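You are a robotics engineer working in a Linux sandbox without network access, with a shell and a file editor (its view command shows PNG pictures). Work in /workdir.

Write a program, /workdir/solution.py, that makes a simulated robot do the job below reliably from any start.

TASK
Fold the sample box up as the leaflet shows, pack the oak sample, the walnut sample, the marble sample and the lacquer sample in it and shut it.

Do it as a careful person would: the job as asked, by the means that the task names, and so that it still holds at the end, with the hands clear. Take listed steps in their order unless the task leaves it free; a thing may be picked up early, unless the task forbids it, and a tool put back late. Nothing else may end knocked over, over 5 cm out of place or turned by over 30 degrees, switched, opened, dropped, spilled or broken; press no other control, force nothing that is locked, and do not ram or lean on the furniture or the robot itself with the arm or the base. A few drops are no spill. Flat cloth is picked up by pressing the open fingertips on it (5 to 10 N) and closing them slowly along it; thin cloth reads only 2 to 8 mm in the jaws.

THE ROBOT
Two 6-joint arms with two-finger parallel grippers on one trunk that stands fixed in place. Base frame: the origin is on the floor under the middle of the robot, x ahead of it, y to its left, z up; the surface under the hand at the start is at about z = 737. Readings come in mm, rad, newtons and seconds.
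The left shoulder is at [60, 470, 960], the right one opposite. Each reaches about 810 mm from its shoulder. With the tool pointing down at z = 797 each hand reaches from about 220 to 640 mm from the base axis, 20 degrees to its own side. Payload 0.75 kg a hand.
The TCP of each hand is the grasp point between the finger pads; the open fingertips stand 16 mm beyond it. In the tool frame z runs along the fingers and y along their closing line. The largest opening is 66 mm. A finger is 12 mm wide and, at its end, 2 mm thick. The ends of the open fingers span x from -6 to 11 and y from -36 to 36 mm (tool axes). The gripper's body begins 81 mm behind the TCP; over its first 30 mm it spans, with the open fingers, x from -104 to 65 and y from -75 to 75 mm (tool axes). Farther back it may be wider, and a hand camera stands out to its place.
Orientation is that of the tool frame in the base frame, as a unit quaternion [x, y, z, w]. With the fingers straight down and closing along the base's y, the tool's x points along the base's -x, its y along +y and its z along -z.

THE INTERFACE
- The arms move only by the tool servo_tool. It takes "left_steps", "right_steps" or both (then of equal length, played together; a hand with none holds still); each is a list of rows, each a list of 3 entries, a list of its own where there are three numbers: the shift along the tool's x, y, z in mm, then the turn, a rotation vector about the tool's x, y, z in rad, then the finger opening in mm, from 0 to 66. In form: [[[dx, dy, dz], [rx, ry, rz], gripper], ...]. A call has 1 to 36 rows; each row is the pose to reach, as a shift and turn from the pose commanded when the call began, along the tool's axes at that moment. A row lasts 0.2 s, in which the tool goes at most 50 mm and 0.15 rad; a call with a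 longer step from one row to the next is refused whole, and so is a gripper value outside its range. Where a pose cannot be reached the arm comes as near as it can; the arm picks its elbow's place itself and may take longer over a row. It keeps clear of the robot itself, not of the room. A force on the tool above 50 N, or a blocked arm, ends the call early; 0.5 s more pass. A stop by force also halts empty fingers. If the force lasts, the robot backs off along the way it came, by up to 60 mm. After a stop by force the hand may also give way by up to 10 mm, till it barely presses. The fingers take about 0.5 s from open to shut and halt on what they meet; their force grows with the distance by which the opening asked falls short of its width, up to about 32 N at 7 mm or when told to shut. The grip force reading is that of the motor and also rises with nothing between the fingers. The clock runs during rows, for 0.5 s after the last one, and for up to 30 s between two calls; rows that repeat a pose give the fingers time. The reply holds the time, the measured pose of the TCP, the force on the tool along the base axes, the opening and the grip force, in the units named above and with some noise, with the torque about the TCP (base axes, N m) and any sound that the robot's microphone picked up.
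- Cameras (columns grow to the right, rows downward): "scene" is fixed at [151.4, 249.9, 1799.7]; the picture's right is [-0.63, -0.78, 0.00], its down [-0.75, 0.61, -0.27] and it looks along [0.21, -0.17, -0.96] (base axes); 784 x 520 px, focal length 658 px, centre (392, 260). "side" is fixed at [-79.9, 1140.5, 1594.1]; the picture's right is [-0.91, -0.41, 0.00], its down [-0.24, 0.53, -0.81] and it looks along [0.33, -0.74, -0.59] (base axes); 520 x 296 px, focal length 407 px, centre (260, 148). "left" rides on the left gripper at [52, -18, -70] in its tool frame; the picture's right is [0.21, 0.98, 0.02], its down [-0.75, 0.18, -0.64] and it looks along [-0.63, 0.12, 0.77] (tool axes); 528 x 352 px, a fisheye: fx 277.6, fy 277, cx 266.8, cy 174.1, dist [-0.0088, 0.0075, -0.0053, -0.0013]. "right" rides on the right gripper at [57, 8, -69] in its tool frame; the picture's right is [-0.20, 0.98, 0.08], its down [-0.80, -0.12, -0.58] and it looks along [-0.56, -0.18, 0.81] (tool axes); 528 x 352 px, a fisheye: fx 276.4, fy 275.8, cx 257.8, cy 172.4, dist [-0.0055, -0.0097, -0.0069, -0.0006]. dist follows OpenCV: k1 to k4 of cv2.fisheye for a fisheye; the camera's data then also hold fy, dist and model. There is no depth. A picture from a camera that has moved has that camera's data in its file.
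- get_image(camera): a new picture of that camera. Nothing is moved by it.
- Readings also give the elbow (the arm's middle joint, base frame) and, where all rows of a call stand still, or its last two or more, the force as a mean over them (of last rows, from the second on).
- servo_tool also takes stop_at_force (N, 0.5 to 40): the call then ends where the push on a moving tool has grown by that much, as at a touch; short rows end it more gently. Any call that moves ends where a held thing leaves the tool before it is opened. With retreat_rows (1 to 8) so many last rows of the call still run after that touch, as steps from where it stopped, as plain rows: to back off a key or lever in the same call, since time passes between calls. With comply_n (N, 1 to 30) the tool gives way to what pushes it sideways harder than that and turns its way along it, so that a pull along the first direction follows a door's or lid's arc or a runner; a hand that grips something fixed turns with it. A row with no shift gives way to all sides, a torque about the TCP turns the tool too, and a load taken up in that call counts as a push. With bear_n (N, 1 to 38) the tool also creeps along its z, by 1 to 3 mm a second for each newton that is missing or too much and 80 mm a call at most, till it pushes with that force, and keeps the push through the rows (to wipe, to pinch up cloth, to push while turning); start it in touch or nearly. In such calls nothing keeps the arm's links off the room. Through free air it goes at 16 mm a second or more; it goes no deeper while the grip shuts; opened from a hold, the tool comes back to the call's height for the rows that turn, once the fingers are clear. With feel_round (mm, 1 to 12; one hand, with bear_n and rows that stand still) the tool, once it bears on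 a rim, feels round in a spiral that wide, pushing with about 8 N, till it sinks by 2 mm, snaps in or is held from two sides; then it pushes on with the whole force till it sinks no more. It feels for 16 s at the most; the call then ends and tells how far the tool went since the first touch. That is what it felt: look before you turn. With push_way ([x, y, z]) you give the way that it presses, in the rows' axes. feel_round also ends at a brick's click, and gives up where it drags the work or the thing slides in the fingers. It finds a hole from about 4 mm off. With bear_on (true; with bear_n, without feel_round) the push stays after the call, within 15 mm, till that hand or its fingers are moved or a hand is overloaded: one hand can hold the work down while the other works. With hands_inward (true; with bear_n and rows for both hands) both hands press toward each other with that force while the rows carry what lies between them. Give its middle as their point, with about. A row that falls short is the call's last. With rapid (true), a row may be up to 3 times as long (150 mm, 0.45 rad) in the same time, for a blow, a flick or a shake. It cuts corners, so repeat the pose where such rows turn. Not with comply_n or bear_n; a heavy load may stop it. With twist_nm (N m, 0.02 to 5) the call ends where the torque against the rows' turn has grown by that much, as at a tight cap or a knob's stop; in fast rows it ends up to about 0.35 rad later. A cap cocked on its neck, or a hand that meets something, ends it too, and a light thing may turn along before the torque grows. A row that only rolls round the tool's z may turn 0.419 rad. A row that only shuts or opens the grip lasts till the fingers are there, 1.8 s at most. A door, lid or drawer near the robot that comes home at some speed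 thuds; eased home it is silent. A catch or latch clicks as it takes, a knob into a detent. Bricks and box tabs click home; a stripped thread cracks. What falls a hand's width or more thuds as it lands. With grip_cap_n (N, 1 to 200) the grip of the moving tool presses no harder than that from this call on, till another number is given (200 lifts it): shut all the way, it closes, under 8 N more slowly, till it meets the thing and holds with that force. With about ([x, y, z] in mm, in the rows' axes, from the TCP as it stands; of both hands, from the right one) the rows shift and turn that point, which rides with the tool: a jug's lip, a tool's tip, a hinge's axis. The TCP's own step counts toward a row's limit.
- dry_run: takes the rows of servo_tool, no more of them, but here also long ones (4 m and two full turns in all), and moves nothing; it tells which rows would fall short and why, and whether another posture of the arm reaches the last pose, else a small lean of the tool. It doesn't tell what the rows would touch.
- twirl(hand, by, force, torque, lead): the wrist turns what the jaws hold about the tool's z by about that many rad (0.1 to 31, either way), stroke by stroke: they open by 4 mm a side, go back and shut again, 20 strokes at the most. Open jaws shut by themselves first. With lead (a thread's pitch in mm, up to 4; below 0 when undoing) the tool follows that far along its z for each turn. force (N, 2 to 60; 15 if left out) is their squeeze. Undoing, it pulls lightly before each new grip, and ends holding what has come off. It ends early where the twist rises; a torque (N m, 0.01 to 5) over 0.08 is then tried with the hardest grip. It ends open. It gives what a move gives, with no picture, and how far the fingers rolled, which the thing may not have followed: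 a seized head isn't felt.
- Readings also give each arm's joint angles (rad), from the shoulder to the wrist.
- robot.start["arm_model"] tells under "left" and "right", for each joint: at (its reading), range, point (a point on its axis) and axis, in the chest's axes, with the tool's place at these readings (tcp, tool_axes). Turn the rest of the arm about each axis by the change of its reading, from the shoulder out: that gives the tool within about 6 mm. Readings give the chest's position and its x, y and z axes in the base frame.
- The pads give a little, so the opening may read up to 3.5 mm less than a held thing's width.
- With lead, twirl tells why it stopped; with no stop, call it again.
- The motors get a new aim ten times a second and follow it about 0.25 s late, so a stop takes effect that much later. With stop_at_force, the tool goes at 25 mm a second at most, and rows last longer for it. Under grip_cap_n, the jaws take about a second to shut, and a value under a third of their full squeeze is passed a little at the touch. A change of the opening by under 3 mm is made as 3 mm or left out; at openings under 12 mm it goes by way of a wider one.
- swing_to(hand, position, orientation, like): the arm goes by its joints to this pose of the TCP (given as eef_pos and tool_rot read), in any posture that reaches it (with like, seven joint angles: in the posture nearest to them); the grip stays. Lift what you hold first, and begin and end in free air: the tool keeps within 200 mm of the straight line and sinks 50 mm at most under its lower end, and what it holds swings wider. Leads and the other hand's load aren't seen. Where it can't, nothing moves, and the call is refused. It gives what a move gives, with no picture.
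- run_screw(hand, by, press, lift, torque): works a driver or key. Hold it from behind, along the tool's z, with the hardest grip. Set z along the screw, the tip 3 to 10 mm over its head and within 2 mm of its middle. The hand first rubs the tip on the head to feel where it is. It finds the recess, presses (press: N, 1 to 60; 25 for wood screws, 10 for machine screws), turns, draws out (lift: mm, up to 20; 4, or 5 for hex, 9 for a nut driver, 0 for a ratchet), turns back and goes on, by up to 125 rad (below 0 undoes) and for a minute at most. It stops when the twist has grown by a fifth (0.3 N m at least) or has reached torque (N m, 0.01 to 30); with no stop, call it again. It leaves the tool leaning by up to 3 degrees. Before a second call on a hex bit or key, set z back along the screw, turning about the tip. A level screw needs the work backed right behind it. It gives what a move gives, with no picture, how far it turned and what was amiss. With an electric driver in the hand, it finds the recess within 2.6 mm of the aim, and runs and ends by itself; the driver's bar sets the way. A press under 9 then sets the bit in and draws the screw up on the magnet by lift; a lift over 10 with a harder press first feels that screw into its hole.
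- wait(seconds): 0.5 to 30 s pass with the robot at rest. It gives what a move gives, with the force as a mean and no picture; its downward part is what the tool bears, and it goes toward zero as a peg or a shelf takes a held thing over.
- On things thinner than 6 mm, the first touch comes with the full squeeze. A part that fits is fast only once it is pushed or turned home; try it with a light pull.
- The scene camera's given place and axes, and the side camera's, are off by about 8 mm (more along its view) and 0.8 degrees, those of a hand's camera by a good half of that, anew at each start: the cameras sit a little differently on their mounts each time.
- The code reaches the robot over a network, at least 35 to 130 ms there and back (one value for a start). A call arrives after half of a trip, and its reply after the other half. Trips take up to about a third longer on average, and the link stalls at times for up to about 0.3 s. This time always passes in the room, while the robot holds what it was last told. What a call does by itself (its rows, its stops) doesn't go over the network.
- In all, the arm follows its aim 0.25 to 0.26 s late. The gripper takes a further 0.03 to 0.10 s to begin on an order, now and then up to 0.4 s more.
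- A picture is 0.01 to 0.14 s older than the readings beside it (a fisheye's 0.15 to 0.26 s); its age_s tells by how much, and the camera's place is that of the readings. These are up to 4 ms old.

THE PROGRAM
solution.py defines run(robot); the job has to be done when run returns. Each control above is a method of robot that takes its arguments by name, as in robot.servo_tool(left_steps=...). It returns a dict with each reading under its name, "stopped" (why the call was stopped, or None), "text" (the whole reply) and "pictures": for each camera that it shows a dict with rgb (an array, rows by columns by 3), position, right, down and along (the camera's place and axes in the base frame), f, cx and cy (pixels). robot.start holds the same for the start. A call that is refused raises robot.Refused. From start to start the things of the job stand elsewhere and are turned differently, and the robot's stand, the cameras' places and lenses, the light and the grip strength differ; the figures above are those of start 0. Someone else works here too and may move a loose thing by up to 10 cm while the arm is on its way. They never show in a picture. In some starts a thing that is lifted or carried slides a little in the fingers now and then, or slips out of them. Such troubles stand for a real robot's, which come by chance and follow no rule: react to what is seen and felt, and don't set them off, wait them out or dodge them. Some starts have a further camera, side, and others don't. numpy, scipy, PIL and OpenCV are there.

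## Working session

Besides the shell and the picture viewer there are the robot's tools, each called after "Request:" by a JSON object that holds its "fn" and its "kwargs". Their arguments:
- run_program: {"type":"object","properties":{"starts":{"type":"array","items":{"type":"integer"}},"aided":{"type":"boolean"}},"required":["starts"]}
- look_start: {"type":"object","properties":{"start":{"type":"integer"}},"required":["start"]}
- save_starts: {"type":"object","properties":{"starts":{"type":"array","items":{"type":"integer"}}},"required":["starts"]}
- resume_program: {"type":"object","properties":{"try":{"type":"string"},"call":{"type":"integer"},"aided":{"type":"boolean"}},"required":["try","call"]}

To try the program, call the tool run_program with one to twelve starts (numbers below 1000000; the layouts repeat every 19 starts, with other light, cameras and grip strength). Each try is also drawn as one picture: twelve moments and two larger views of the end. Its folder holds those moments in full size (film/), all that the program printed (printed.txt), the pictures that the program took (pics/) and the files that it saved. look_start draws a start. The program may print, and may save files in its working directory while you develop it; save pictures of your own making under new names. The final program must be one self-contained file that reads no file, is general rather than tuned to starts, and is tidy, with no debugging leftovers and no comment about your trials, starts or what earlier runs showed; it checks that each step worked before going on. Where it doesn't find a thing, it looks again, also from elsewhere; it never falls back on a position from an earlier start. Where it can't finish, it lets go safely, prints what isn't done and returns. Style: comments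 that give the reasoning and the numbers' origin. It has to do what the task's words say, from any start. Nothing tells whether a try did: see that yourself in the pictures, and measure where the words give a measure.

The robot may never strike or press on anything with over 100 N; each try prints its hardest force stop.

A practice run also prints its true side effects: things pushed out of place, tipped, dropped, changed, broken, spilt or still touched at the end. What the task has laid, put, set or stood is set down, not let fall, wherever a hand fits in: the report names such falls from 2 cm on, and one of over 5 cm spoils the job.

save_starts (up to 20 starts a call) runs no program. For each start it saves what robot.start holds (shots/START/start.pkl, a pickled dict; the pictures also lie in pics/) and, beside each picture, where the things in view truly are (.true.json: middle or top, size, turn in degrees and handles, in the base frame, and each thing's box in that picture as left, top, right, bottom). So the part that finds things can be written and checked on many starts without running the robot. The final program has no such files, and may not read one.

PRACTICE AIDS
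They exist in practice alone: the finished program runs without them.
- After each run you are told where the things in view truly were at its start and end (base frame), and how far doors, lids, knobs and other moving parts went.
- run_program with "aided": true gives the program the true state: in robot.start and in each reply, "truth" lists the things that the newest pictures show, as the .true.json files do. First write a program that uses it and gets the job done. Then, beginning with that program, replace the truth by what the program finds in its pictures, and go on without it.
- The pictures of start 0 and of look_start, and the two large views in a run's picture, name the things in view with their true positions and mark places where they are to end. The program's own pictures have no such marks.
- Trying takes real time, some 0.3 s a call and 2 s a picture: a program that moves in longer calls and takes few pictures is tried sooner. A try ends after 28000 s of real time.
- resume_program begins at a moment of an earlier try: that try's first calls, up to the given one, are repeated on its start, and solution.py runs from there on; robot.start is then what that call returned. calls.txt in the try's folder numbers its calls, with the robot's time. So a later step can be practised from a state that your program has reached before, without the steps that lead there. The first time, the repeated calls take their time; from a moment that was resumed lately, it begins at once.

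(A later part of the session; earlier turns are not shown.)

```bash
cd /workdir && cat src/a_core.py
```

```text
"""Fold the sample box, pack the four samples in it and shut it.

The blank lies loose and its creases spring back, so it is first slid to where both
arms reach it: one hand holds it down while the other bends a panel past its place.
The hand cameras are calibrated on the flat blank, and after every step a hinged
model of the blank is fitted to their pictures to see what the step achieved.

Lengths are in mm, forces in N, joint angles in rad and all other angles in degrees.
The box frame has its origin on the table under the middle of the box's floor, with
y toward the lid and z up.
"""
import re
from collections import namedtuple
from functools import lru_cache
from itertools import product

import cv2
import numpy as np
from scipy import ndimage
from scipy.optimize import linear_sum_assignment
from scipy.spatial.distance import cdist
from scipy.spatial.transform import Rotation


class Setback(Exception):
    """A step did not go as planned; it may be tried again after a new look."""


class OutOfReach(Setback):
    """No hand can do a step with the things where they are."""


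class GiveUp(Exception):
    """The job cannot be finished."""


# ---------------------------------------------------------------- geometry

UP = np.array([0.0, 0.0, 1.0])

# A pose of a hand: the point midway between its fingertips, its axes, its opening.
Pose = namedtuple("Pose", "p R width")


def vec(*values):
    return np.array(values, float)


def norm(v):
    return np.linalg.norm(v, axis=-1)


def cos_sin(angle):
    return vec(np.cos(np.radians(angle)), np.sin(np.radians(angle)))


def level(angle):
    """The horizontal unit vector with that bearing."""
    return vec(*cos_sin(angle), 0)


def bearing(v):
    return np.degrees(np.arctan2(v[1], v[0]))


def wrap(angle):
    return (angle + 180) % 360 - 180


def about(axis, radians):
    """Rotation about the coordinate axis 0, 1 or 2."""
    j, k = (axis + 1) % 3, (axis + 2) % 3
    R = np.eye(3)
    R[j, j] = R[k, k] = np.cos(radians)
    R[k, j] = np.sin(radians)
    R[j, k] = -R[k, j]
    return R


def rot_x(angle):
    return about(0, np.radians(angle))


def rot_y(angle):
    return about(1, np.radians(angle))


def rot_z(angle):
    return about(2, np.radians(angle))


def from_rotvec(v):
    return cv2.Rodrigues(np.asarray(v, float))[0]


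def to_rotvec(R):
    return Rotation.from_matrix(R).as_rotvec()


def tipped(toward, angle):
    """Rotation that tips the vertical over by `angle` toward a bearing."""
    return rot_z(toward) @ rot_y(angle) @ rot_z(-toward)


def hand_axes(closing, lean=0, tilt=0, flip=1):
    """Axes of a hand that points down and closes along the bearing `closing`.

    `tilt` tips the hand's body away from that bearing, `lean` tips it sideways
    (both fingertips stay level), and `flip` = -1 turns it half round.
    """
    down = np.array([[0, flip, 0], [flip, 0, 0], [0, 0, -1.0]])
    return rot_z(closing) @ rot_y(-tilt) @ rot_x(-lean) @ down


def shifted(pose, shift):
    return pose._replace(p=pose.p + shift)


def swung(pose, pivot, R):
    return Pose(pivot + R @ (pose.p - pivot), R @ pose.R, pose.width)


def opened(pose, width):
    return pose._replace(width=width)


def between(start, poses, step, turn):
    """The poses with others filled in, at most `step` mm and `turn` rad apart."""
    filled = []
    for end in poses:
        swing = to_rotvec(start.R.T @ end.R)
        count = int(np.ceil(max(norm(end.p - start.p) / step, norm(swing) / turn, 1)))
        for part in np.arange(1, count + 1) / count:
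            filled.append(Pose(start.p + (end.p - start.p) * part,
                               start.R @ from_rotvec(swing * part), end.width))
        start = end
    return filled


# ---------------------------------------------------------------- one arm

# Link lengths, the kink of the upper arm and the joint ranges, from the arm model.
UPPER_ARM, FOREARM, WRIST_TO_TIP, KINK = 305.85, 300.0, 215.7, 0.19595
JOINT_LOW = vec(-3.054, -1.815, 0.035, -3.054, -1.8326, -3.054)
JOINT_HIGH = vec(3.054, 1.2217, 3.107, 3.054, 2.199, 3.054)
TCP_TO_TIP, OPEN = 16.0, 66.0
# How the soft joints lag their command, identified from commands and readings:
# stiffness (N m/rad), sag per N m of gravity, and the dead band of friction (rad).
STIFFNESS = vec(200, 300, 400, 75, 100, 30)
SAG = vec(0, -0.0028, -0.0018, -0.0135, -0.0026, 0)
DEAD_BAND = vec(0.0027, 0.0095, 0.0072, 0.0018, 0.0033, 0.004)
DEAD_BAND_PER_LOAD = vec(0, 0.00125, 0, 0, 0, 0)
# Balls that cover the hand, measured in pictures of it: tool x, tool y (a finger's
# from its pad), height above the fingertips, radius.
FINGER_BALLS = [(0, 2, 5, 6), (0, 5, 20, 12), (0, 10, 45, 19), (0, 12, 75, 26)]
BODY_BALLS = ([(0, y, 107, 27) for y in (-54, -20, 20, 54)]
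              + [(0, 0, height, 40) for height in (145, 185, 216)]
              + [(58, 0, 97, 25), (-55, 0, 135, 33), (-80, 0, 135, 33)])


class Arm:
    """Kinematics of one arm, and what has to be commanded to get it somewhere.

    `q` are true joint angles: the readings plus the calibrated `offset`.
    """

    def __init__(self, name, reply):
        self.name = name
        self.side = 1 if name == "left" else -1
        self.signs = vec(-self.side, 1, 1, -self.side, 1, -self.side)
        self.shoulder = vec(60, 470 * self.side, reply["chest position"][2])
        # Calibration: joint offsets, shift of the shoulder, error of the camera mount.
        self.offset, self.shift, self.mount = np.zeros(6), np.zeros(3), np.zeros(6)
        self.drift = np.zeros(3)  # from where the hand is to where the robot takes it to be
        self.push = np.zeros(3)  # force that the fingertips are to exert
        self.read(reply)
        self.start_over(min(self.width, OPEN))

    def read(self, reply):
        # The position is read more finely than the joints, so it refines them.
        q = np.delete(reply[self.name + "_joint angles"], 2)
        R = self.forward(q)[1]
        tip = reply[self.name + "_eef_pos"] + R[:, 2] * TCP_TO_TIP + self.shift
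        self.reading = self.inverse(tip, R, q)
        self.width, self.grip = reply[self.name + "_width"], reply[self.name + "_grip_force"]
        self.force = norm(reply[self.name + "_force"])

    @property
    def q(self):
        return self.reading + self.offset

    @property
    def pose(self):
        return Pose(*self.forward(self.q), self.width)

    def stopped(self):
        """After a stop the robot commands the place where the arm is, sag included."""
        self.command = self.reading + self.lead(self.q, 0)
        self.command_known = False

    def start_over(self, width):
        """Take the place where the arm is as its goal."""
        self.stopped()
        self.goal_q, self.goal = self.q, opened(self.pose, width)
        self.heading, self.trim = np.zeros(6), np.zeros(6)

    def chain(self, q):
        """Shoulder, elbow, wrist, the tool's axes and the six joint axes."""
        a = q * self.signs
        waist = about(2, a[0])
        fore = waist @ about(1, a[1] + a[2] - np.pi / 2)
        rolled = fore @ about(0, a[3])
        R = (rolled @ about(1, a[4]) @ about(0, a[5]))[:, ::-1] * [-1, 1, 1]
        shoulder = self.shoulder + self.shift
        elbow = shoulder + waist @ about(1, a[1] + KINK)[:, 2] * UPPER_ARM
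        axes = vec(waist[:, 2], waist[:, 1], waist[:, 1], fore[:, 0], rolled[:, 1], R[:, 2])
        return shoulder, elbow, elbow + fore[:, 0] * FOREARM, R, axes * self.signs[:, None]

    def forward(self, q):
        wrist, R = self.chain(q)[2:4]
        return wrist + R[:, 2] * WRIST_TO_TIP, R

    def inverse(self, p, R, near):
        """Joint angles for a pose: of the two wrist postures, the one nearer `near`."""
        wrist = p - R[:, 2] * WRIST_TO_TIP - self.shoulder - self.shift
        a, b = UPPER_ARM, FOREARM
        span = np.clip(norm(wrist), 20, a + b - 1e-3)
        upper = (np.arctan2(norm(wrist[:2]), wrist[2])
                 - np.arccos((a * a + span * span - b * b) / (2 * a * span)))
        bend = np.pi - np.arccos((a * a + b * b - span * span) / (2 * a * b))
        waist = np.arctan2(wrist[1], wrist[0])
        fore = about(2, waist) @ about(1, upper + bend - np.pi / 2)
        M = fore.T @ (R * [-1, 1, 1])[:, ::-1]
        postures = []
        for k in (1, -1):
            q = self.signs * vec(waist, upper - KINK, bend + KINK,
                                 np.arctan2(k * M[1, 0], -k * M[2, 0]),
                                 k * np.arccos(np.clip(M[0, 0], -1, 1)),
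                                 np.arctan2(k * M[0, 1], k * M[0, 2]))
            postures.append(near + (q - near + np.pi) % (2 * np.pi) - np.pi)
        return min(postures, key=lambda q: abs(q - near).sum())

    def posture(self, pose):
        """Joint angles for a pose, with the forearm not rolled much past a quarter turn."""
        q = self.inverse(pose.p, pose.R, vec(0.8, 0.8, 1, 0, 0.3, 0))
        other = q * [1, 1, 1, 1, -1, 1] - np.sign(q) * [0, 0, 0, np.pi, 0, np.pi]
        return min(q, other, key=lambda q: abs(q[3]) + 0.66 * (q[4] < 0))

    def lead(self, q, heading):
        """How far the command must lie ahead of q, for joints going by `heading`."""
        shoulder, elbow, wrist, R, axes = self.chain(q)
        pivots = vec(shoulder, shoulder, elbow, wrist, wrist, wrist)
        load = np.zeros(6)
        for mass, middle, carriers in ((0.8, 0.3 * shoulder + 0.7 * elbow, 2),
                                       (0.85, 0.3 * elbow + 0.7 * wrist, 3),
                                       (0.9, wrist + R[:, 2] * 90, 5)):
            lever = middle - pivots
            torque = (axes[:, 1] * lever[:, 0] - axes[:, 0] * lever[:, 1]) * mass * 9.81e-3
            load[:carriers] += torque[:carriers]
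        return load * SAG + heading * (DEAD_BAND + abs(load) * DEAD_BAND_PER_LOAD)

    def jacobian(self, q):
        """How the fingertips move with each joint, in m/rad."""
        shoulder, elbow, wrist, R, axes = self.chain(q)
        return np.cross(axes, wrist + R[:, 2] * WRIST_TO_TIP
                        - vec(shoulder, shoulder, elbow, wrist, wrist, wrist)) / 1000

    def command_for(self, q):
        """The command that brings the joints to q while the tips exert `push`."""
        give = self.jacobian(q) @ self.push / STIFFNESS
        return q - self.offset + self.lead(q, self.heading) + self.trim + give

    def digs_in(self, q, motion):
        """Whether tips that are held back from a level motion press down about as hard as they push."""
        J = self.jacobian(q)
        force = np.linalg.solve(J.T / STIFFNESS @ J, motion)
        return -force[2] > 0.95 * force @ motion / norm(motion)

    def tcp(self, command):
        """The TCP's pose for a command, as the robot itself reckons it."""
        p, R = self.forward(command)
        return p - self.shift - R[:, 2] * TCP_TO_TIP, R

    def steps(self, rows):
        """Joint commands with openings as servo_tool's argument."""
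        p0, R0 = self.tcp(self.command)
        poses = [(*self.tcp(command), float(np.clip(width, 0, OPEN))) for command, width in rows]
        return {self.name + "_steps": [[(R0.T @ (p - p0)).tolist(), to_rotvec(R0.T @ R).tolist(), width]
                                       for p, R, width in poses]}

    def balls(self, q, width):
        """Rows of x, y, z, radius that cover the hand and the forearm."""
        _, elbow, wrist, R, _ = self.chain(q)
        hand = vec(*[(x, k * (width / 2 + y), height, radius)
                     for x, y, height, radius in FINGER_BALLS for k in (1, -1)], *BODY_BALLS)
        hand[:, 2] = WRIST_TO_TIP - hand[:, 2]
        hand[:, :3] = wrist + hand[:, :3] @ R.T
        forearm = np.full((6, 4), 50.0)
        forearm[:, :3] = wrist + np.outer(np.arange(1, 7) / 6, elbow - wrist)
        return np.vstack([hand, forearm])

    def drawn_in(self, pose):
        """The pose, drawn toward the shoulder if the wrist would be out of reach."""
        wrist = pose.p - pose.R[:, 2] * WRIST_TO_TIP - self.shoulder
        reach = np.sqrt(592 ** 2 - wrist[2] ** 2) - 0.15 * max(wrist[2], 0)
        return shifted(pose, -wrist * [1, 1, 0] * max(0, 1 - reach / norm(wrist[:2])))


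def gap(balls, others):
    """The least distance between two sets of balls."""
    if not len(balls) or not len(others):
        return np.inf
    return (cdist(balls[:, :3], others[:, :3]) - balls[:, 3:] - others[:, 3]).min()


# ---------------------------------------------------------------- moving both arms

# The platform that carries the arms overhangs the table: front edge, underside, top.
PLATFORM_X, PLATFORM_LOW, PLATFORM_HIGH = 192.0, 773.0, 833.0
TABLE_Z = 737.0  # as told, to within 10 mm; the calibration finds the true height
NO_BALLS = np.zeros((0, 4))

# A checked way for one arm. `margin` is the room to spare, in mm or their like.
Way = namedtuple("Way", "arm make option poses q balls margin cost")


class Rig:
    """Plans and sends the motions of the two arms."""

    def __init__(self, robot):
        self.robot = robot
        self.left, self.right = self.arms = [Arm(name, robot.start) for name in ("left", "right")]
        self.obstacles = NO_BALLS  # the leaflet's stand
        self.table_z = TABLE_Z
        self.clicks = 0

    def other(self, arm):
        return self.right if arm is self.left else self.left

    def call(self, control, **arguments):
        try:
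            reply = getattr(self.robot, control)(**arguments)
        except self.robot.Refused as refusal:
            raise Setback(f"{control} was refused: {refusal}") from None
        if control not in ("get_image", "dry_run"):
            for arm in self.arms:
                arm.read(reply)
        self.clicks += reply["text"].count("click")
        DEV.reply(control, reply)  # DEV
        return reply

    def wait(self, seconds):
        self.call("wait", seconds=seconds)

    def move(self, arm, poses, step=25, turn=0.1, dwell=0, touching=False, **options):
        """Go through the poses in straight lines, then stay for `dwell` rows.

        In free air, what the arm falls short by is trimmed off its next commands.
        """
        poses = between(arm.goal, poses, step, turn)
        free = not (touching or arm.push.any())
        q, moved_from, rows = arm.goal_q, (arm.q if free else arm.goal_q.copy()), []
        for pose in poses + poses[-1:] * dwell:
            q = arm.inverse(pose.p, pose.R, q)
            if (np.any(q - arm.offset < JOINT_LOW + 0.02) or np.any(q - arm.offset > JOINT_HIGH - 0.02)
                    or norm(arm.forward(q)[0] - pose.p) > 1):
                raise Setback(f"the {arm.name} arm does not reach {pose.p.round()}")
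            moving = abs(q - moved_from) > 0.0015
            arm.heading[moving] = np.sign(q - moved_from)[moving]
            moved_from[moving] = q[moving]
            rows.append((arm.command_for(q), pose.width))
        arm.goal_q, arm.goal = q, poses[-1]
        before = arm.q
        self.send(arm, rows, 42 if free else 12, options)
        DEV.moved(arm, free)  # DEV
        if free:
            # A joint that has stayed stuck beyond its goal tells nothing.
            tells = (abs(arm.q - before) > 0.002) | ((q - arm.q) * arm.heading > 0)
            arm.trim += 0.6 * tells * np.clip(q - arm.q, -0.01, 0.01)

    def send(self, arm, rows, longest, options):
        """Send joint commands as servo rows, each within the limits for a row."""
        while rows:
            split, last = [], arm.command
            for command, width in rows:
                (p0, R0), (p1, R1) = arm.tcp(last), arm.tcp(command)
                count = int(np.ceil(max(norm(p1 - p0) / longest, norm(to_rotvec(R0.T @ R1)) / 0.135,
                                        abs(command - last).max() / 0.16, 1) - 1e-3))
                split += [(last + (command - last) * k / count, width) for k in range(1, count + 1)]
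                last = command
            reply = self.call("servo_tool", **arm.steps(split[:36]), **options)
            (arm.command, width), rows = split[:36][-1], split[36:]
            other = self.other(arm)
            if "held thing left" in reply["text"]:
                # Card that slides in the jaws ends a call too; callers check the opening.
                # A stop resets both hands' commands, so the other has to take up its push anew.
                arm.stopped()
                other.stopped()
                if other.push.any():
                    self.move(other, [other.goal])
                row = re.search(r"in row (\d+)", reply["text"])
                rows = split[(int(row.group(1)) if row else len(split[:36])) - 1:]
            elif reply["stopped"] or "out of reach" in reply["text"]:
                arm.start_over(width)
                other.stopped()
                raise Setback(f"the {arm.name} arm was stopped: {reply['stopped'] or 'out of reach'}")

    def settle(self, arm):
        """In free air, close in on the goal until it is met to about a millimetre."""
        for _ in range(3):
            if norm(arm.pose.p - arm.goal.p) > 1.2:
                self.move(arm, [arm.goal])
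        if norm(arm.pose.p - arm.goal.p) > 6:
            arm.trim[:] = 0
            raise Setback(f"something is in the {arm.name} hand's way")

    def insist(self, arm, along=None):
        """Against springy card the arm gives by about 2 mm a newton: push to make that up.

        With `along`, only what is missing in that direction counts.
        """
        for _ in range(2):
            short = arm.goal.p - arm.pose.p
            if along is not None:
                short = along * (along @ short)
            if norm(short) > 1.2:
                arm.push = arm.push + np.clip(0.7 * short, -4, 4)
                self.move(arm, [arm.goal])

    def bear_down(self, arm):
        """Press as hard as is safe: till the reading, which stops a call at 50 N, is near 38 N."""
        for _ in range(4):
            arm.push = arm.push - UP * np.clip(0.8 * (38 - arm.force), -5, 18)
            self.move(arm, [arm.goal])

    def pin_command(self, arm):
        """Rows count from the last command, which only swing_to sets outright."""
        if not arm.command_known:
            arm.trim[:] = 0
            command = arm.command_for(arm.goal_q)
            p, R = arm.tcp(command)
            self.call("swing_to", hand=arm.name, position=p.tolist(),
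                      orientation=Rotation.from_matrix(R).as_quat().tolist(),
                      like=np.insert(command, 2, 0).tolist())
            arm.command, arm.command_known = command, True

    def room(self, balls):
        """Distance of balls from the platform, the obstacles and, fingers excepted, the table.

        The large balls keep farther from the table: the gripper's motor has corners.
        """
        x, _, z, radius = balls.T
        beyond = np.maximum([x - PLATFORM_X, np.maximum(z - PLATFORM_HIGH, PLATFORM_LOW - z)], 0)
        return min((np.hypot(*beyond) - radius).min(), gap(balls, self.obstacles),
                   (z - radius - 14 * (radius > 30))[radius > 20].min() - self.table_z)

    def ways(self, arm, make, options, cost=lambda *option: 0, avoid=NO_BALLS):
        """The options for which the arm can go through the poses `make(*option)`."""
        found = []
        for option in options:
            poses = make(*option)
            q = first = arm.posture(poses[0])
            margin, balls = np.inf, []
            for pose in poses:
                last, q = q, arm.inverse(pose.p, pose.R, q)
                # Keep off the joints' ends, the stretched elbow and the straight wrist.
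                margin = min(margin, 200 * (min(*(q - JOINT_LOW), *(JOINT_HIGH - q)) - 0.05),
                             200 * (q[2] - 0.4), 200 * (q[4] * np.sign(first[4]) - 0.15),
                             40 * (1.2 - abs(q[3] - last[3])))
                if margin < 0:
                    break
                balls.append(arm.balls(q, pose.width))
            else:
                balls = np.vstack(balls)
                # The balls are up to 10 mm larger than what they cover.
                margin = min(margin, self.room(balls) + 10, gap(balls, avoid) + 3)
                if margin > 0:
                    found.append(Way(arm, make, option, poses, first, balls, margin, cost(*option)))
        return found

    def apart(self, arm, balls, others):
        """The gap between an arm and the other: the true one, or that which the robot reckons."""
        return min(gap(balls, others), gap(balls, others + np.r_[self.other(arm).drift - arm.drift, -4]))

    def clearance(self, way):
        """The way's margin, with the other arm where it now is."""
        other = self.other(way.arm)
        return min(way.margin, self.apart(way.arm, way.balls, other.balls(other.q, other.width)) + 10)

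    @staticmethod
    def merit(way, margin):
        """Room counts up to 25 mm; beyond, what is cheap and needs little turning wins."""
        return min(margin, 25) - way.cost - 0.5 * abs(way.q - way.arm.goal_q)[3:].sum()

    def best(self, ways, purpose):
        if not ways:
            raise OutOfReach(f"no hand reaches to {purpose}")
        way = max(ways, key=lambda way: self.merit(way, self.clearance(way)))
        DEV.log("plan", purpose, way.arm.name, way.option, round(way.margin), round(self.clearance(way)))  # DEV
        return way

    def travel(self, arm, pose, near, avoid):
        """Go to a pose by the joints, as directly as the things to `avoid` allow."""
        self.pin_command(arm)
        other = self.other(arm)
        end = arm.inverse(pose.p, pose.R, near)
        lowest = min(arm.goal.p[2], pose.p[2])

        def raised(pose, q, rise, aside):
            pose = arm.drawn_in(shifted(pose, vec(0, aside * arm.side, rise)))
            return arm.inverse(pose.p, pose.R, q)

        routes = []
        for rise, aside in ((0, 0), (50, 0), (120, 0), (50, 100), (150, 150)):
            knots = [arm.goal_q, end]
            if rise:
                knots[1:1] = [raised(arm.goal, arm.goal_q, rise, aside), raised(pose, end, rise, aside)]
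            route = np.vstack([np.linspace(a, b, int(abs(b - a).max() / 0.09) + 2)[1:]
                               for a, b in zip(knots, knots[1:])])
            poses = [Pose(*arm.forward(q), pose.width) for q in route]
            balls = np.vstack([arm.balls(q, max(pose.width, arm.width)) for q in route])
            dip = lowest - min(step.p[2] for step in poses)
            apart = self.apart(arm, balls, other.balls(other.q, other.width))
            room = min(self.room(balls), gap(balls, avoid), apart, 25 - dip, 15)
            if apart < 35:  # the robot has its own idea of the arms' shape
                rows = [(arm.command_for(q), pose.width) for q in route[::len(route) // 36 + 1]]
                room -= 100 * ("short" in self.call("dry_run", **arm.steps(rows))["text"])
            routes.append((room - 0.02 * rise, poses))
            if routes[-1][0] > 11:
                break
        room, poses = max(routes, key=lambda route: route[0])
        if room < 5: DEV.log("tight travel", arm.name, [round(r[0]) for r in routes])  # DEV
        if room < -15:
            raise Setback(f"the {arm.name} arm finds no free way")
        self.move(arm, poses, step=40, turn=0.13, dwell=1)
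```

```bash
cd /workdir && cat src/c_table.py src/d_bench.py
```

```text
# ---------------------------------------------------------------- table and samples

def merged(views, grid, heights):
    """Map of 1 where things lie at all of the heights, -1 for bare table, 0 for unseen."""
    total = weights = 1e-9
    for view in views:
        places = [view.project(grid.at_height(z)) for z in heights]
        seen = np.all([sample_at(view.hidden, uv, 1) == 0 for uv in places], axis=0)
        # A near camera shows more detail.
        weight = seen * (view.focal[0] / norm(grid.at_height(heights[0]) - view.p)) ** 4
        total = total + weight * np.min([sample_at(view.thing, uv) for uv in places], axis=0)
        weights = weights + weight
    return np.float32(total / weights * (weights > 1e-6))


def distance_map(mask):
    return WORK_AREA.cell * ndimage.distance_transform_edt(mask == 0)


def largest_part(mask):
    labels, count = ndimage.label(mask)
    return labels == 1 + np.argmax(np.bincount(labels.ravel(), minlength=2)[1:]) if count else mask


def stand_balls(stand, table_z):
    """Balls over the stand's footprint and along its rim.

    It rises by 265 mm over 193 mm from its foot, the longest edge that faces the robot.
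    """
    spots, cells = WORK_AREA.xy[stand], np.argwhere(stand)
    depths = [spots @ cos_sin(bearing(spots.mean(axis=0)) + turn) for turn in range(-60, 61, 2)]
    depth = max((depth - depth.min() for depth in depths), key=lambda depth: (depth < 15).sum())
    on_rim = ~ndimage.binary_erosion(stand)[stand] & (cells % 3 == 0).any(axis=1)
    chosen = ((cells % 4 == 0).all(axis=1) | on_rim) & (depth < 193) & (spots[:, 0] < 760)
    return vec(*[(*spot, table_z + z, 14) for spot, top in zip(spots[chosen], 1.4 * depth[chosen])
                 for z in np.arange(top - 6, -7, -60)[:2]]).reshape(-1, 4)


class Table:
    """Where the table's top is, and what stands on it besides the blank and the samples."""

    def __init__(self, views, blank):
        grid = WORK_AREA
        self.z = blank.place[2]
        things = merged(views, grid, [self.z])
        covered = ndimage.binary_dilation(filled(grid.uv(blank.rim()[0]), grid.shape))
        bare = ndimage.binary_opening(things < -0.3, iterations=2)
        bare &= largest_part(bare | ndimage.binary_dilation(covered, iterations=2))
        top = np.zeros(grid.shape, np.uint8)
        cv2.fillConvexPoly(top, cv2.convexHull(np.argwhere(bare | covered)[:, ::-1].astype(np.int32)), 1)
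        # Distance from the table's edge, negative beyond it.
        self.inside = distance_map(1 - top) - distance_map(top)
        # Whatever is wider than two samples is the leaflet's stand.
        stand = ndimage.binary_closing(things > 0.3, iterations=1) & (top > 0) & ~covered
        stand &= ndimage.binary_dilation(ndimage.binary_erosion(stand, iterations=10),
                                         np.ones((3, 3)), iterations=14)
        stand = ndimage.binary_fill_holes(stand)
        stand[-1, -1] = True  # so that distances exist even without a stand
        self.from_stand = distance_map(stand)
        self.obstacles = stand_balls(stand, self.z)

    def bare(self, blank):
        """Points of the top that neither the blank nor the stand cover."""
        covered = filled(WORK_AREA.uv(blank.rim()[0]), WORK_AREA.shape)
        return WORK_AREA.at_height(self.z)[(self.inside > 5) & (self.from_stand > 10) & (covered == 0)][None]

    @staticmethod
    def read(distances, points):
        cells = np.round(WORK_AREA.uv(points)[..., ::-1]).astype(int)
        cells = np.clip(cells, 0, np.subtract(WORK_AREA.shape, 1))
        return distances[cells[..., 0], cells[..., 1]]


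# `yaw` is the bearing of a sample's short sides, along which the jaws close on it.
Sample = namedtuple("Sample", "p yaw size colour score")
SAMPLE_SIZE = vec(47, 60, 18)
SAMPLE_AREA = Grid((150, -540), (780, 700), 3)
# Red and blue against green, and lightness against the table, as logarithms; these
# are means over pictures in various light. The order is the one of the task.
SAMPLE_COLOURS = {"oak": vec(0.13, -0.32, 0.3), "walnut": vec(0.25, -0.26, -0.3),
                  "marble": vec(0, -0.03, 0.52), "lacquer": vec(-0.27, -0.16, 0.03)}


def sample_points(sample, offsets):
    """Points given along a sample's short side, its long side and up from its foot."""
    return sample.p + np.asarray(offsets, float) @ rot_z(sample.yaw).T


def sample_balls(samples):
    middles = [sample_points(sample, list(product((-13, 13), (-20, 0, 20), [5]))) for sample in samples]
    return np.vstack([NO_BALLS] + [np.column_stack([points, np.full(6, 16)]) for points in middles])


def spot_blocks(views, grid, z, match):
    """Blocks of a sample's size, the best matches first.

    `match(yaw, outside)` scores every cell of the grid as a block's middle; `outside`
    tells how far the cells around a block lie beyond its long and its short sides.
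    """
    offsets = Grid((-48, -48), (49, 49), grid.cell).xy
    shapes = list(product((0.94, 1, 1.06, 1.12), range(0, 180, 4)))
    scores = [match(yaw, abs(offsets @ rot_z(yaw)[:2, :2]) - SAMPLE_SIZE[:2] * scale / 2) for scale, yaw in shapes]
    score, shape, found = np.max(scores, axis=0), np.argmax(scores, axis=0), []
    while score.max() > 0.55:
        cell = np.unravel_index(score.argmax(), score.shape)
        scale, yaw = shapes[shape[cell]]
        sample = Sample(vec(*grid.xy[cell], z), yaw, SAMPLE_SIZE * scale, None, score.max())
        top = sample_points(sample, Grid((-16, -22), (17, 23), 4).at_height(SAMPLE_SIZE[2]))
        colours = np.vstack([view.seen_at(view.colour, top) for view in views])
        if len(colours):
            found.append(sample._replace(colour=np.median(colours, axis=0)))
        score[norm(grid.xy - sample.p[:2]) < 44] = 0
    return found


def spot_samples(views, table, blank, grid):
    """The samples that lie on the bare table."""
    things = merged(views, grid, [table.z + 2, table.z + SAMPLE_SIZE[2] - 2])
    elsewhere = ((table.read(table.inside, grid.xy) < -8) | (table.read(table.from_stand, grid.xy) == 0)
                 | (filled(grid.uv(blank.rim()[0]), grid.shape) > 0))
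    things[elsewhere] = -0.2

    def match(yaw, outside):
        block = np.interp(outside.max(axis=2), [-2, 1], [1, 0])
        ring = np.interp(outside.max(axis=2), [0, 2, 6, 8], [0, 1, 1, 0])
        return cv2.filter2D(things, -1, 0.65 * block / block.sum() - 0.35 * ring / ring.sum())

    return spot_blocks(views, grid, table.z, match)


def spot_on_card(view, blank, grid):
    """The samples that lie on flat card. Oak has the card's colour, so they are told by their outlines."""
    z, rim = blank.place[2] + CARD, blank.rim()[0]
    uv = view.project(grid.at_height(z + SAMPLE_SIZE[2]))
    dx, dy = np.gradient(sample_at(view.colour, uv) * [1.5, 1.5, 1], grid.cell, axis=(0, 1))
    # Edges as complex numbers: their angle is twice the direction, their size up to 1.
    edges = ((dx + 1j * dy) ** 2).sum(axis=2) / ((dx ** 2 + dy ** 2).sum(axis=2) + 0.02 ** 2)
    hidden = sample_at(view.hidden, uv, 1) > 0

    def match(yaw, outside):
        along = (edges * np.exp(-2j * np.radians(yaw))).real
        sides = np.maximum(1.5 - abs(outside), 0) * (outside[..., ::-1] < 0)
        return np.min([cv2.filter2D(np.where(hidden, 0.4, along * sign), -1, sides[..., k] / sides[..., k].sum())
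                       for k, sign in enumerate((1, -1))], axis=0)

    flat = np.array([blank.height(panel) < 6 for panel in PANELS])[RIM_OWNER, None]
    depth = distance_map(1 - filled(WORK_AREA.uv(np.where(flat, rim, blank.place)), WORK_AREA.shape))
    return [sample for sample in spot_blocks([view], grid, z, match) if Table.read(depth, sample.p) > 15]


def name_samples(found, names):
    """Give each name to the block whose colour fits it, all names taken together."""
    unlike = vec(*[[norm((sample.colour - SAMPLE_COLOURS[name]) * [1, 1, 0.5]) + 0.5 * (1 - sample.score)
                    for sample in found] for name in names]).reshape(len(names), len(found))
    return {names[i]: found[j] for i, j in zip(*linear_sum_assignment(unlike)) if unlike[i, j] < 0.45}


# ---------------------------------------------------------------- looking and reaching

FLIPS = (1, -1)
CAMERA_ON_HAND = vec(52, 0, -84)  # from the fingertips, near enough for aiming it


def view_pose(arm, eye, target, roll):
    """Pose of a hand whose camera is at `eye` and sees `target` beyond the fingertips."""
    line = eye - target
    R = (tipped(bearing(line), np.degrees(np.arccos(line[2] / norm(line))))
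         @ hand_axes(bearing(arm.shoulder - target) - 90 + roll) @ rot_y(20))
    return Pose(eye - R @ CAMERA_ON_HAND, R, OPEN)


class Bench:
    """What is known of the things on the table, and the moves that all steps share."""

    def __init__(self, robot):
        self.rig = Rig(robot)
        self.blank = Blank((0, 0, TABLE_Z), 0)
        self.table = None
        self.samples, self.packed, self.put_aside = {}, {}, set()
        self.sightings, self.touches = [], []  # of the blank, for the calibration
        self.scene_camera = None  # its corrected place and axes
        self.unsure = {}  # creases worked on since the last look, with their largest angles
        self.last_look = self.rig.left, 0, 20
        self.holder = None  # the arm that holds the box down
        self.setbacks = 0  # in the present step

    def things(self):
        return np.vstack([self.blank.balls(), sample_balls(self.samples.values())])

    def picture(self, arm=None):
        camera = arm.name if arm else "scene"
        view = View(self.rig.call("get_image", camera=camera)["pictures"][camera], self.rig, arm)
        if not arm and self.scene_camera:
            view.p, view.R = self.scene_camera
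            view.develop()
        rim, outward, _ = self.blank.rim()
        view.learn_colours(self.table.bare(self.blank) if self.table else WORK_AREA.at_height(TABLE_Z),
                           (rim - 10 * outward)[None])
        return view

    def view_from(self, arm, eye, target, roll=0):
        """A picture from as near to `eye` as the arm gets."""
        def make(nearer, higher, turn):
            place = eye + level(bearing(arm.shoulder - eye)) * (too_far + nearer) + UP * higher
            return [view_pose(arm, place, target, roll + turn)]

        too_far = max(norm((eye - arm.shoulder)[:2]) - 620, 0)
        way = self.rig.best(self.rig.ways(
            arm, make, product((0, 30, 60, 100, 150, 210), (0, 60, 120), (0, 40, -40, 80, -80)),
            lambda nearer, higher, turn: 0.1 * (nearer + higher) + 0.05 * abs(turn), self.things()), "look")
        self.rig.travel(arm, way.poses[0], way.q, self.things())
        return self.picture(arm)

    def survey(self, stations):
        """Picture and touch the blank with both hands, and calibrate the arms on it."""
        rig, blank, views = self.rig, self.blank.folded({}), []
        for arm in rig.arms:
            self.rest(rig.other(arm))
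            for y, height, roll in stations:
                views.append(self.view_from(arm, blank.to_base((0, y, height)), blank.to_base((0, y, 0)), roll))
        if not self.table:
            search_blank(views, blank, range(-180, 180, 4))
        sightings = self.sightings + [(view, blank) for view in views]
        matched, due = calibrate(rig, sightings, self.touches, (40, 30, 20, 10, 5, 3))
        DEV.log("survey", matched, due, DEV.off(blank))  # DEV
        if matched < max(500, 0.7 * due):
            raise Setback("the blank was not recognised")
        self.sightings = sightings
        self.blank.place, self.blank.yaw, rig.table_z = blank.place.copy(), blank.yaw, blank.place[2]
        for arm in rig.arms[::-1]:
            self.touch_card(arm)
        self.rest(arm)
        calibrate(rig, sightings, self.touches, (5, 3, 3))
        DEV.log("survey", DEV.off(blank), [round(a.forward(r + a.offset)[0][2] - 6 * abs(a.forward(r + a.offset)[1][2, 0]) - blank.place[2] - CARD, 1) for a, r in self.touches])  # DEV
        DEV.save("sightings", (freeze(self), freeze([v for v, _ in self.sightings]), [(id(k), freeze(k)) for _, k in self.sightings], DEV.truth))  # DEV
        self.blank.place, self.blank.yaw, rig.table_z = blank.place.copy(), blank.yaw, blank.place[2]
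        for arm in rig.arms:
            q = arm.posture(Pose(vec(400, 0, 780), hand_axes(0), OPEN))  # where the hands meet
            arm.drift = (arm.balls(q - arm.offset, OPEN) - arm.balls(q, OPEN))[:, :3].mean(axis=0) - arm.shift
        for view in views:
            view.develop()
        return views

    def touch_card(self, arm):
        """Pictures leave the fingertips' height some 4 mm in doubt; a touch settles that."""
        def make(y, lean, flip):
            point = vec(0, y, CARD)
            closing = bearing(self.blank.to_box(arm.shoulder) - point) - 90
            return [self.blank.touch(point + UP * z, closing, lean, 0, flip, 0) for z in (15, -2)]

        ways = self.rig.ways(arm, make, product((-140, -110, -40, 40, 110, 200), (0, 15, 30), FLIPS),
                             lambda y, lean, flip: 0.5 * lean + 0.02 * abs(y), self.things())
        if ways:
            way = self.alone("touch the card", ways)
            self.reach(way, UP * 60)
            arm.push = -10 * UP
            self.rig.move(arm, way.poses[1:], step=4, dwell=1)
            self.touches.append((arm, arm.reading))
            DEV.state(self, "touch", arm)  # DEV
            self.leave(arm, UP * 80)

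    def expect(self, angles):
        """Note where creases should come to rest; the next look measures them."""
        for panel, angle in angles.items():
            self.unsure[panel] = max(angle + 25, self.blank.angle[panel] + 10, self.unsure.get(panel, 0))
        self.blank.angle.update(angles)

    def look(self, arm, y, z=20, spread=80, height=240):
        """Measure the box from two places over a point on its middle line."""
        self.last_look = arm, y, z, spread, height
        eyes = [self.blank.to_base((x, y + aside * arm.side, z + height))
                for x, aside in ((-spread, -30), (spread, 70))]
        eyes.sort(key=lambda eye: norm(eye - arm.goal.p))
        views = [self.view_from(arm, eye, self.blank.to_base((0, y, z))) for eye in eyes]
        DEV.before(self, views)  # DEV
        found = self.blank.folded({})
        share = track(views, found, self.unsure, self.table)
        guesses = []
        if share < 0.88:  # it may have been shifted
            guesses = [self.blank.slid(level(angle) * 28, 0, UP) for angle in range(0, 360, 60)]
        if share < 0.65:
            guesses.append(self.blank.folded({}))
            search_blank(views + [self.picture()], guesses[-1], self.blank.yaw + np.arange(-60, 61, 4))
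        to_beat = max(share + 0.07, 0.68)
        for guess in guesses:
            matched = track(views, guess, self.unsure, self.table)
            if matched > to_beat:
                found, share, to_beat = guess, matched, matched
        DEV.after(found, share)  # DEV
        if share < 0.5:
            raise Setback("the box was not recognised")
        self.blank.place, self.blank.yaw, self.blank.angle = found.place, found.yaw, found.angle
        self.unsure = {}

    def rest(self, arm):
        """Take a hand out of the other's way and out of the scene camera's sight."""
        if arm is self.holder:
            self.release()

        def make(y, z):
            return [Pose(vec(290, y * arm.side, z), hand_axes(90), OPEN)]

        way = self.rig.best(self.rig.ways(arm, make, product((380, 480), (960, 1040)),
                                          lambda y, z: 0.02 * (y + z), self.things()), "rest")
        if norm(arm.goal.p - way.poses[0].p) > 20:
            self.rig.travel(arm, way.poses[0], way.q, self.things())

    def reach(self, way, offset):
        """Travel to a place `offset` from a way's first pose, then go straight to that."""
        arm, first = way.arm, way.poses[0]
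        self.rig.travel(arm, arm.drawn_in(shifted(first, offset)), way.q, self.things())
        self.rig.move(arm, [first], step=15)
        self.rig.settle(arm)

    def skim(self, arm, poses):
        """Feel for the table at the first pose, then go on just above it.

        The fingertips are grippy, so one that drags on the table jams and has to be raised.
        """
        arm.push = -12 * UP
        self.rig.move(arm, poses[:1], dwell=1)
        arm.push, height = np.zeros(3), arm.pose.p[2] - arm.goal.p[2] + 0.6
        trim, last = -0.6, poses[0]
        for pose in between(arm.goal, poses[1:], 12, 0.1):
            for _ in range(4):
                self.rig.move(arm, [shifted(pose, UP * (height + trim))], step=6, turn=0.04, touching=True)
                lag = arm.pose.p - pose.p
                trim = np.clip(trim - 0.6 * (lag[2] - height), -4, 4)
                if norm(lag[:2]) < 5.5:
                    break
                height += 0.3
                self.rig.move(arm, [shifted(last, UP * (height + trim + 3)), shifted(last, UP * (height + trim))],
                              touching=True)
            else:
                return
            last = pose

    def drag(self, arm, poses):
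        """Come down on card at the first pose, then go on with a light pressure on it.

        An arm that lags also presses harder, so the lag is turned into a push ahead.
        """
        self.rig.move(arm, poses[:1], step=5, touching=True)
        arm.push = -8 * UP
        self.rig.move(arm, poses[:1])
        height = arm.pose.p[2] - arm.goal.p[2]
        for pose in between(arm.goal, poses[1:], 15, 0.1):
            lag = np.inf
            while lag > 9:
                self.rig.move(arm, [shifted(pose, UP * height)], step=6)
                short = (pose.p - arm.pose.p) * [1, 1, 0]
                lag = norm(short)
                arm.push = arm.push + 0.25 * short * (lag > 4.5)
                if norm(arm.push[:2]) > 14:
                    arm.push = np.zeros(3)
                    self.rig.move(arm, [shifted(arm.goal, -short)], touching=True)
                    return

    def leave(self, arm, offset):
        arm.push = np.zeros(3)
        self.rig.move(arm, [arm.drawn_in(shifted(arm.goal, offset))], step=12, touching=True)

    def release(self):
        if self.holder:
            arm, self.holder = self.holder, None
            self.leave(arm, UP * (self.blank.place[2] + 80 - arm.goal.p[2]))

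    def alone(self, purpose, ways):
        """Choose among the ways of a one-handed step, with the other hand at rest."""
        self.release()
        if ways:
            arm = max(ways, key=lambda way: self.rig.merit(way, way.margin)).arm
            self.rest(self.rig.other(arm))
            ways = [way for way in ways if way.arm is arm]
        return self.rig.best(ways, purpose)

    def holds(self, arm, spots):
        """Ways to press both fingertips on one of some spots of the box frame, the first ones best."""
        def make(spot, closing, lean, flip, width):
            pose = self.blank.touch(vec(*spot), closing, lean * arm.side, 0, flip, width)
            return [shifted(pose, UP * 10), pose]

        return self.rig.ways(
            arm, make, product(spots, (0, 30 * arm.side), (0, 15, 28, 40, 50), FLIPS, (OPEN, 24)),
            lambda spot, closing, lean, flip, width: 3 * spots.index(spot) + 0.05 * lean - 0.1 * width,
            self.things()[norm(self.things()[:, :3] - self.blank.to_base(WALL_TOP)) > 60]
            if WALL_TOP in spots else self.things())

    def held(self, purpose, ways, spots, look_at):
        """Choose a way and a hold that keep clear of each other, and hold the box down.

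        Returns the way as it is after a look at the box in that hold.
        """
        rig = self.rig
        holder = rig.other(rig.best(ways, purpose).arm)
        holds = self.holds(holder, spots)
        if not holds:
            raise OutOfReach(f"no hand reaches to hold the box to {purpose}")

        def in_place(hold):
            return (self.holder is holder and norm(hold.poses[1].p - holder.goal.p) < 12
                    and abs(hold.q - holder.goal_q).max() < 0.12 and hold.poses[1].width == holder.goal.width)

        def room(way, hold):
            return min(way.margin, hold.margin + 10, rig.apart(way.arm, way.balls, hold.balls) + 10)

        way, hold = max(product(ways, holds), key=lambda pair: (
            rig.merit(pair[0], room(*pair)) - pair[1].cost + 10 * in_place(pair[1])))
        DEV.log("held", purpose, way.option, round(way.margin), hold.option, round(hold.margin), round(room(way, hold)), in_place(hold))  # DEV
        if room(way, hold) < -10:
            raise OutOfReach(f"the hands are in each other's way to {purpose}")
        if not in_place(hold):
            self.rest(way.arm)
            self.release()
            self.reach(hold, UP * (70 - hold.option[0][2]))
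            self.holder, holder.push = holder, -UP * HOLD_FORCE
            rig.move(holder, hold.poses[1:])
            self.look(way.arm, *look_at)
        return way._replace(poses=way.make(*way.option))

    def withdraw(self, arm):
        if arm is not self.holder and (arm.goal.p[2] < self.blank.place[2] + 60
                                       or gap(arm.balls(arm.q, arm.width), self.things()) < 15):
            arm.push = np.zeros(3)
            self.rig.move(arm, [opened(shifted(arm.pose, UP * 4), arm.goal.width)], touching=True)
            self.rig.move(arm, [opened(arm.goal, arm.width + 20)], dwell=2, touching=True, grip_cap_n=200)
            self.leave(arm, 20 * UP - 50 * arm.goal.R[:, 2])
        self.rest(arm)

    def let_go(self):
        """Free both hands from whatever they touch: the holding one last, unless it is in the way."""
        first, last = sorted(self.rig.arms, key=lambda arm: arm is self.holder)
        try:
            self.withdraw(first)
            self.withdraw(last)
        except Setback:
            self.withdraw(last)
            self.withdraw(first)


HOLD_FORCE = 22  # the table's friction then takes some 10 N sideways
WALL_TOP = (0, -83, 51)  # the middle of the locked front wall's top


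def on_card(*ys, x=0):
    return [(x, y, 2) for y in ys]
```

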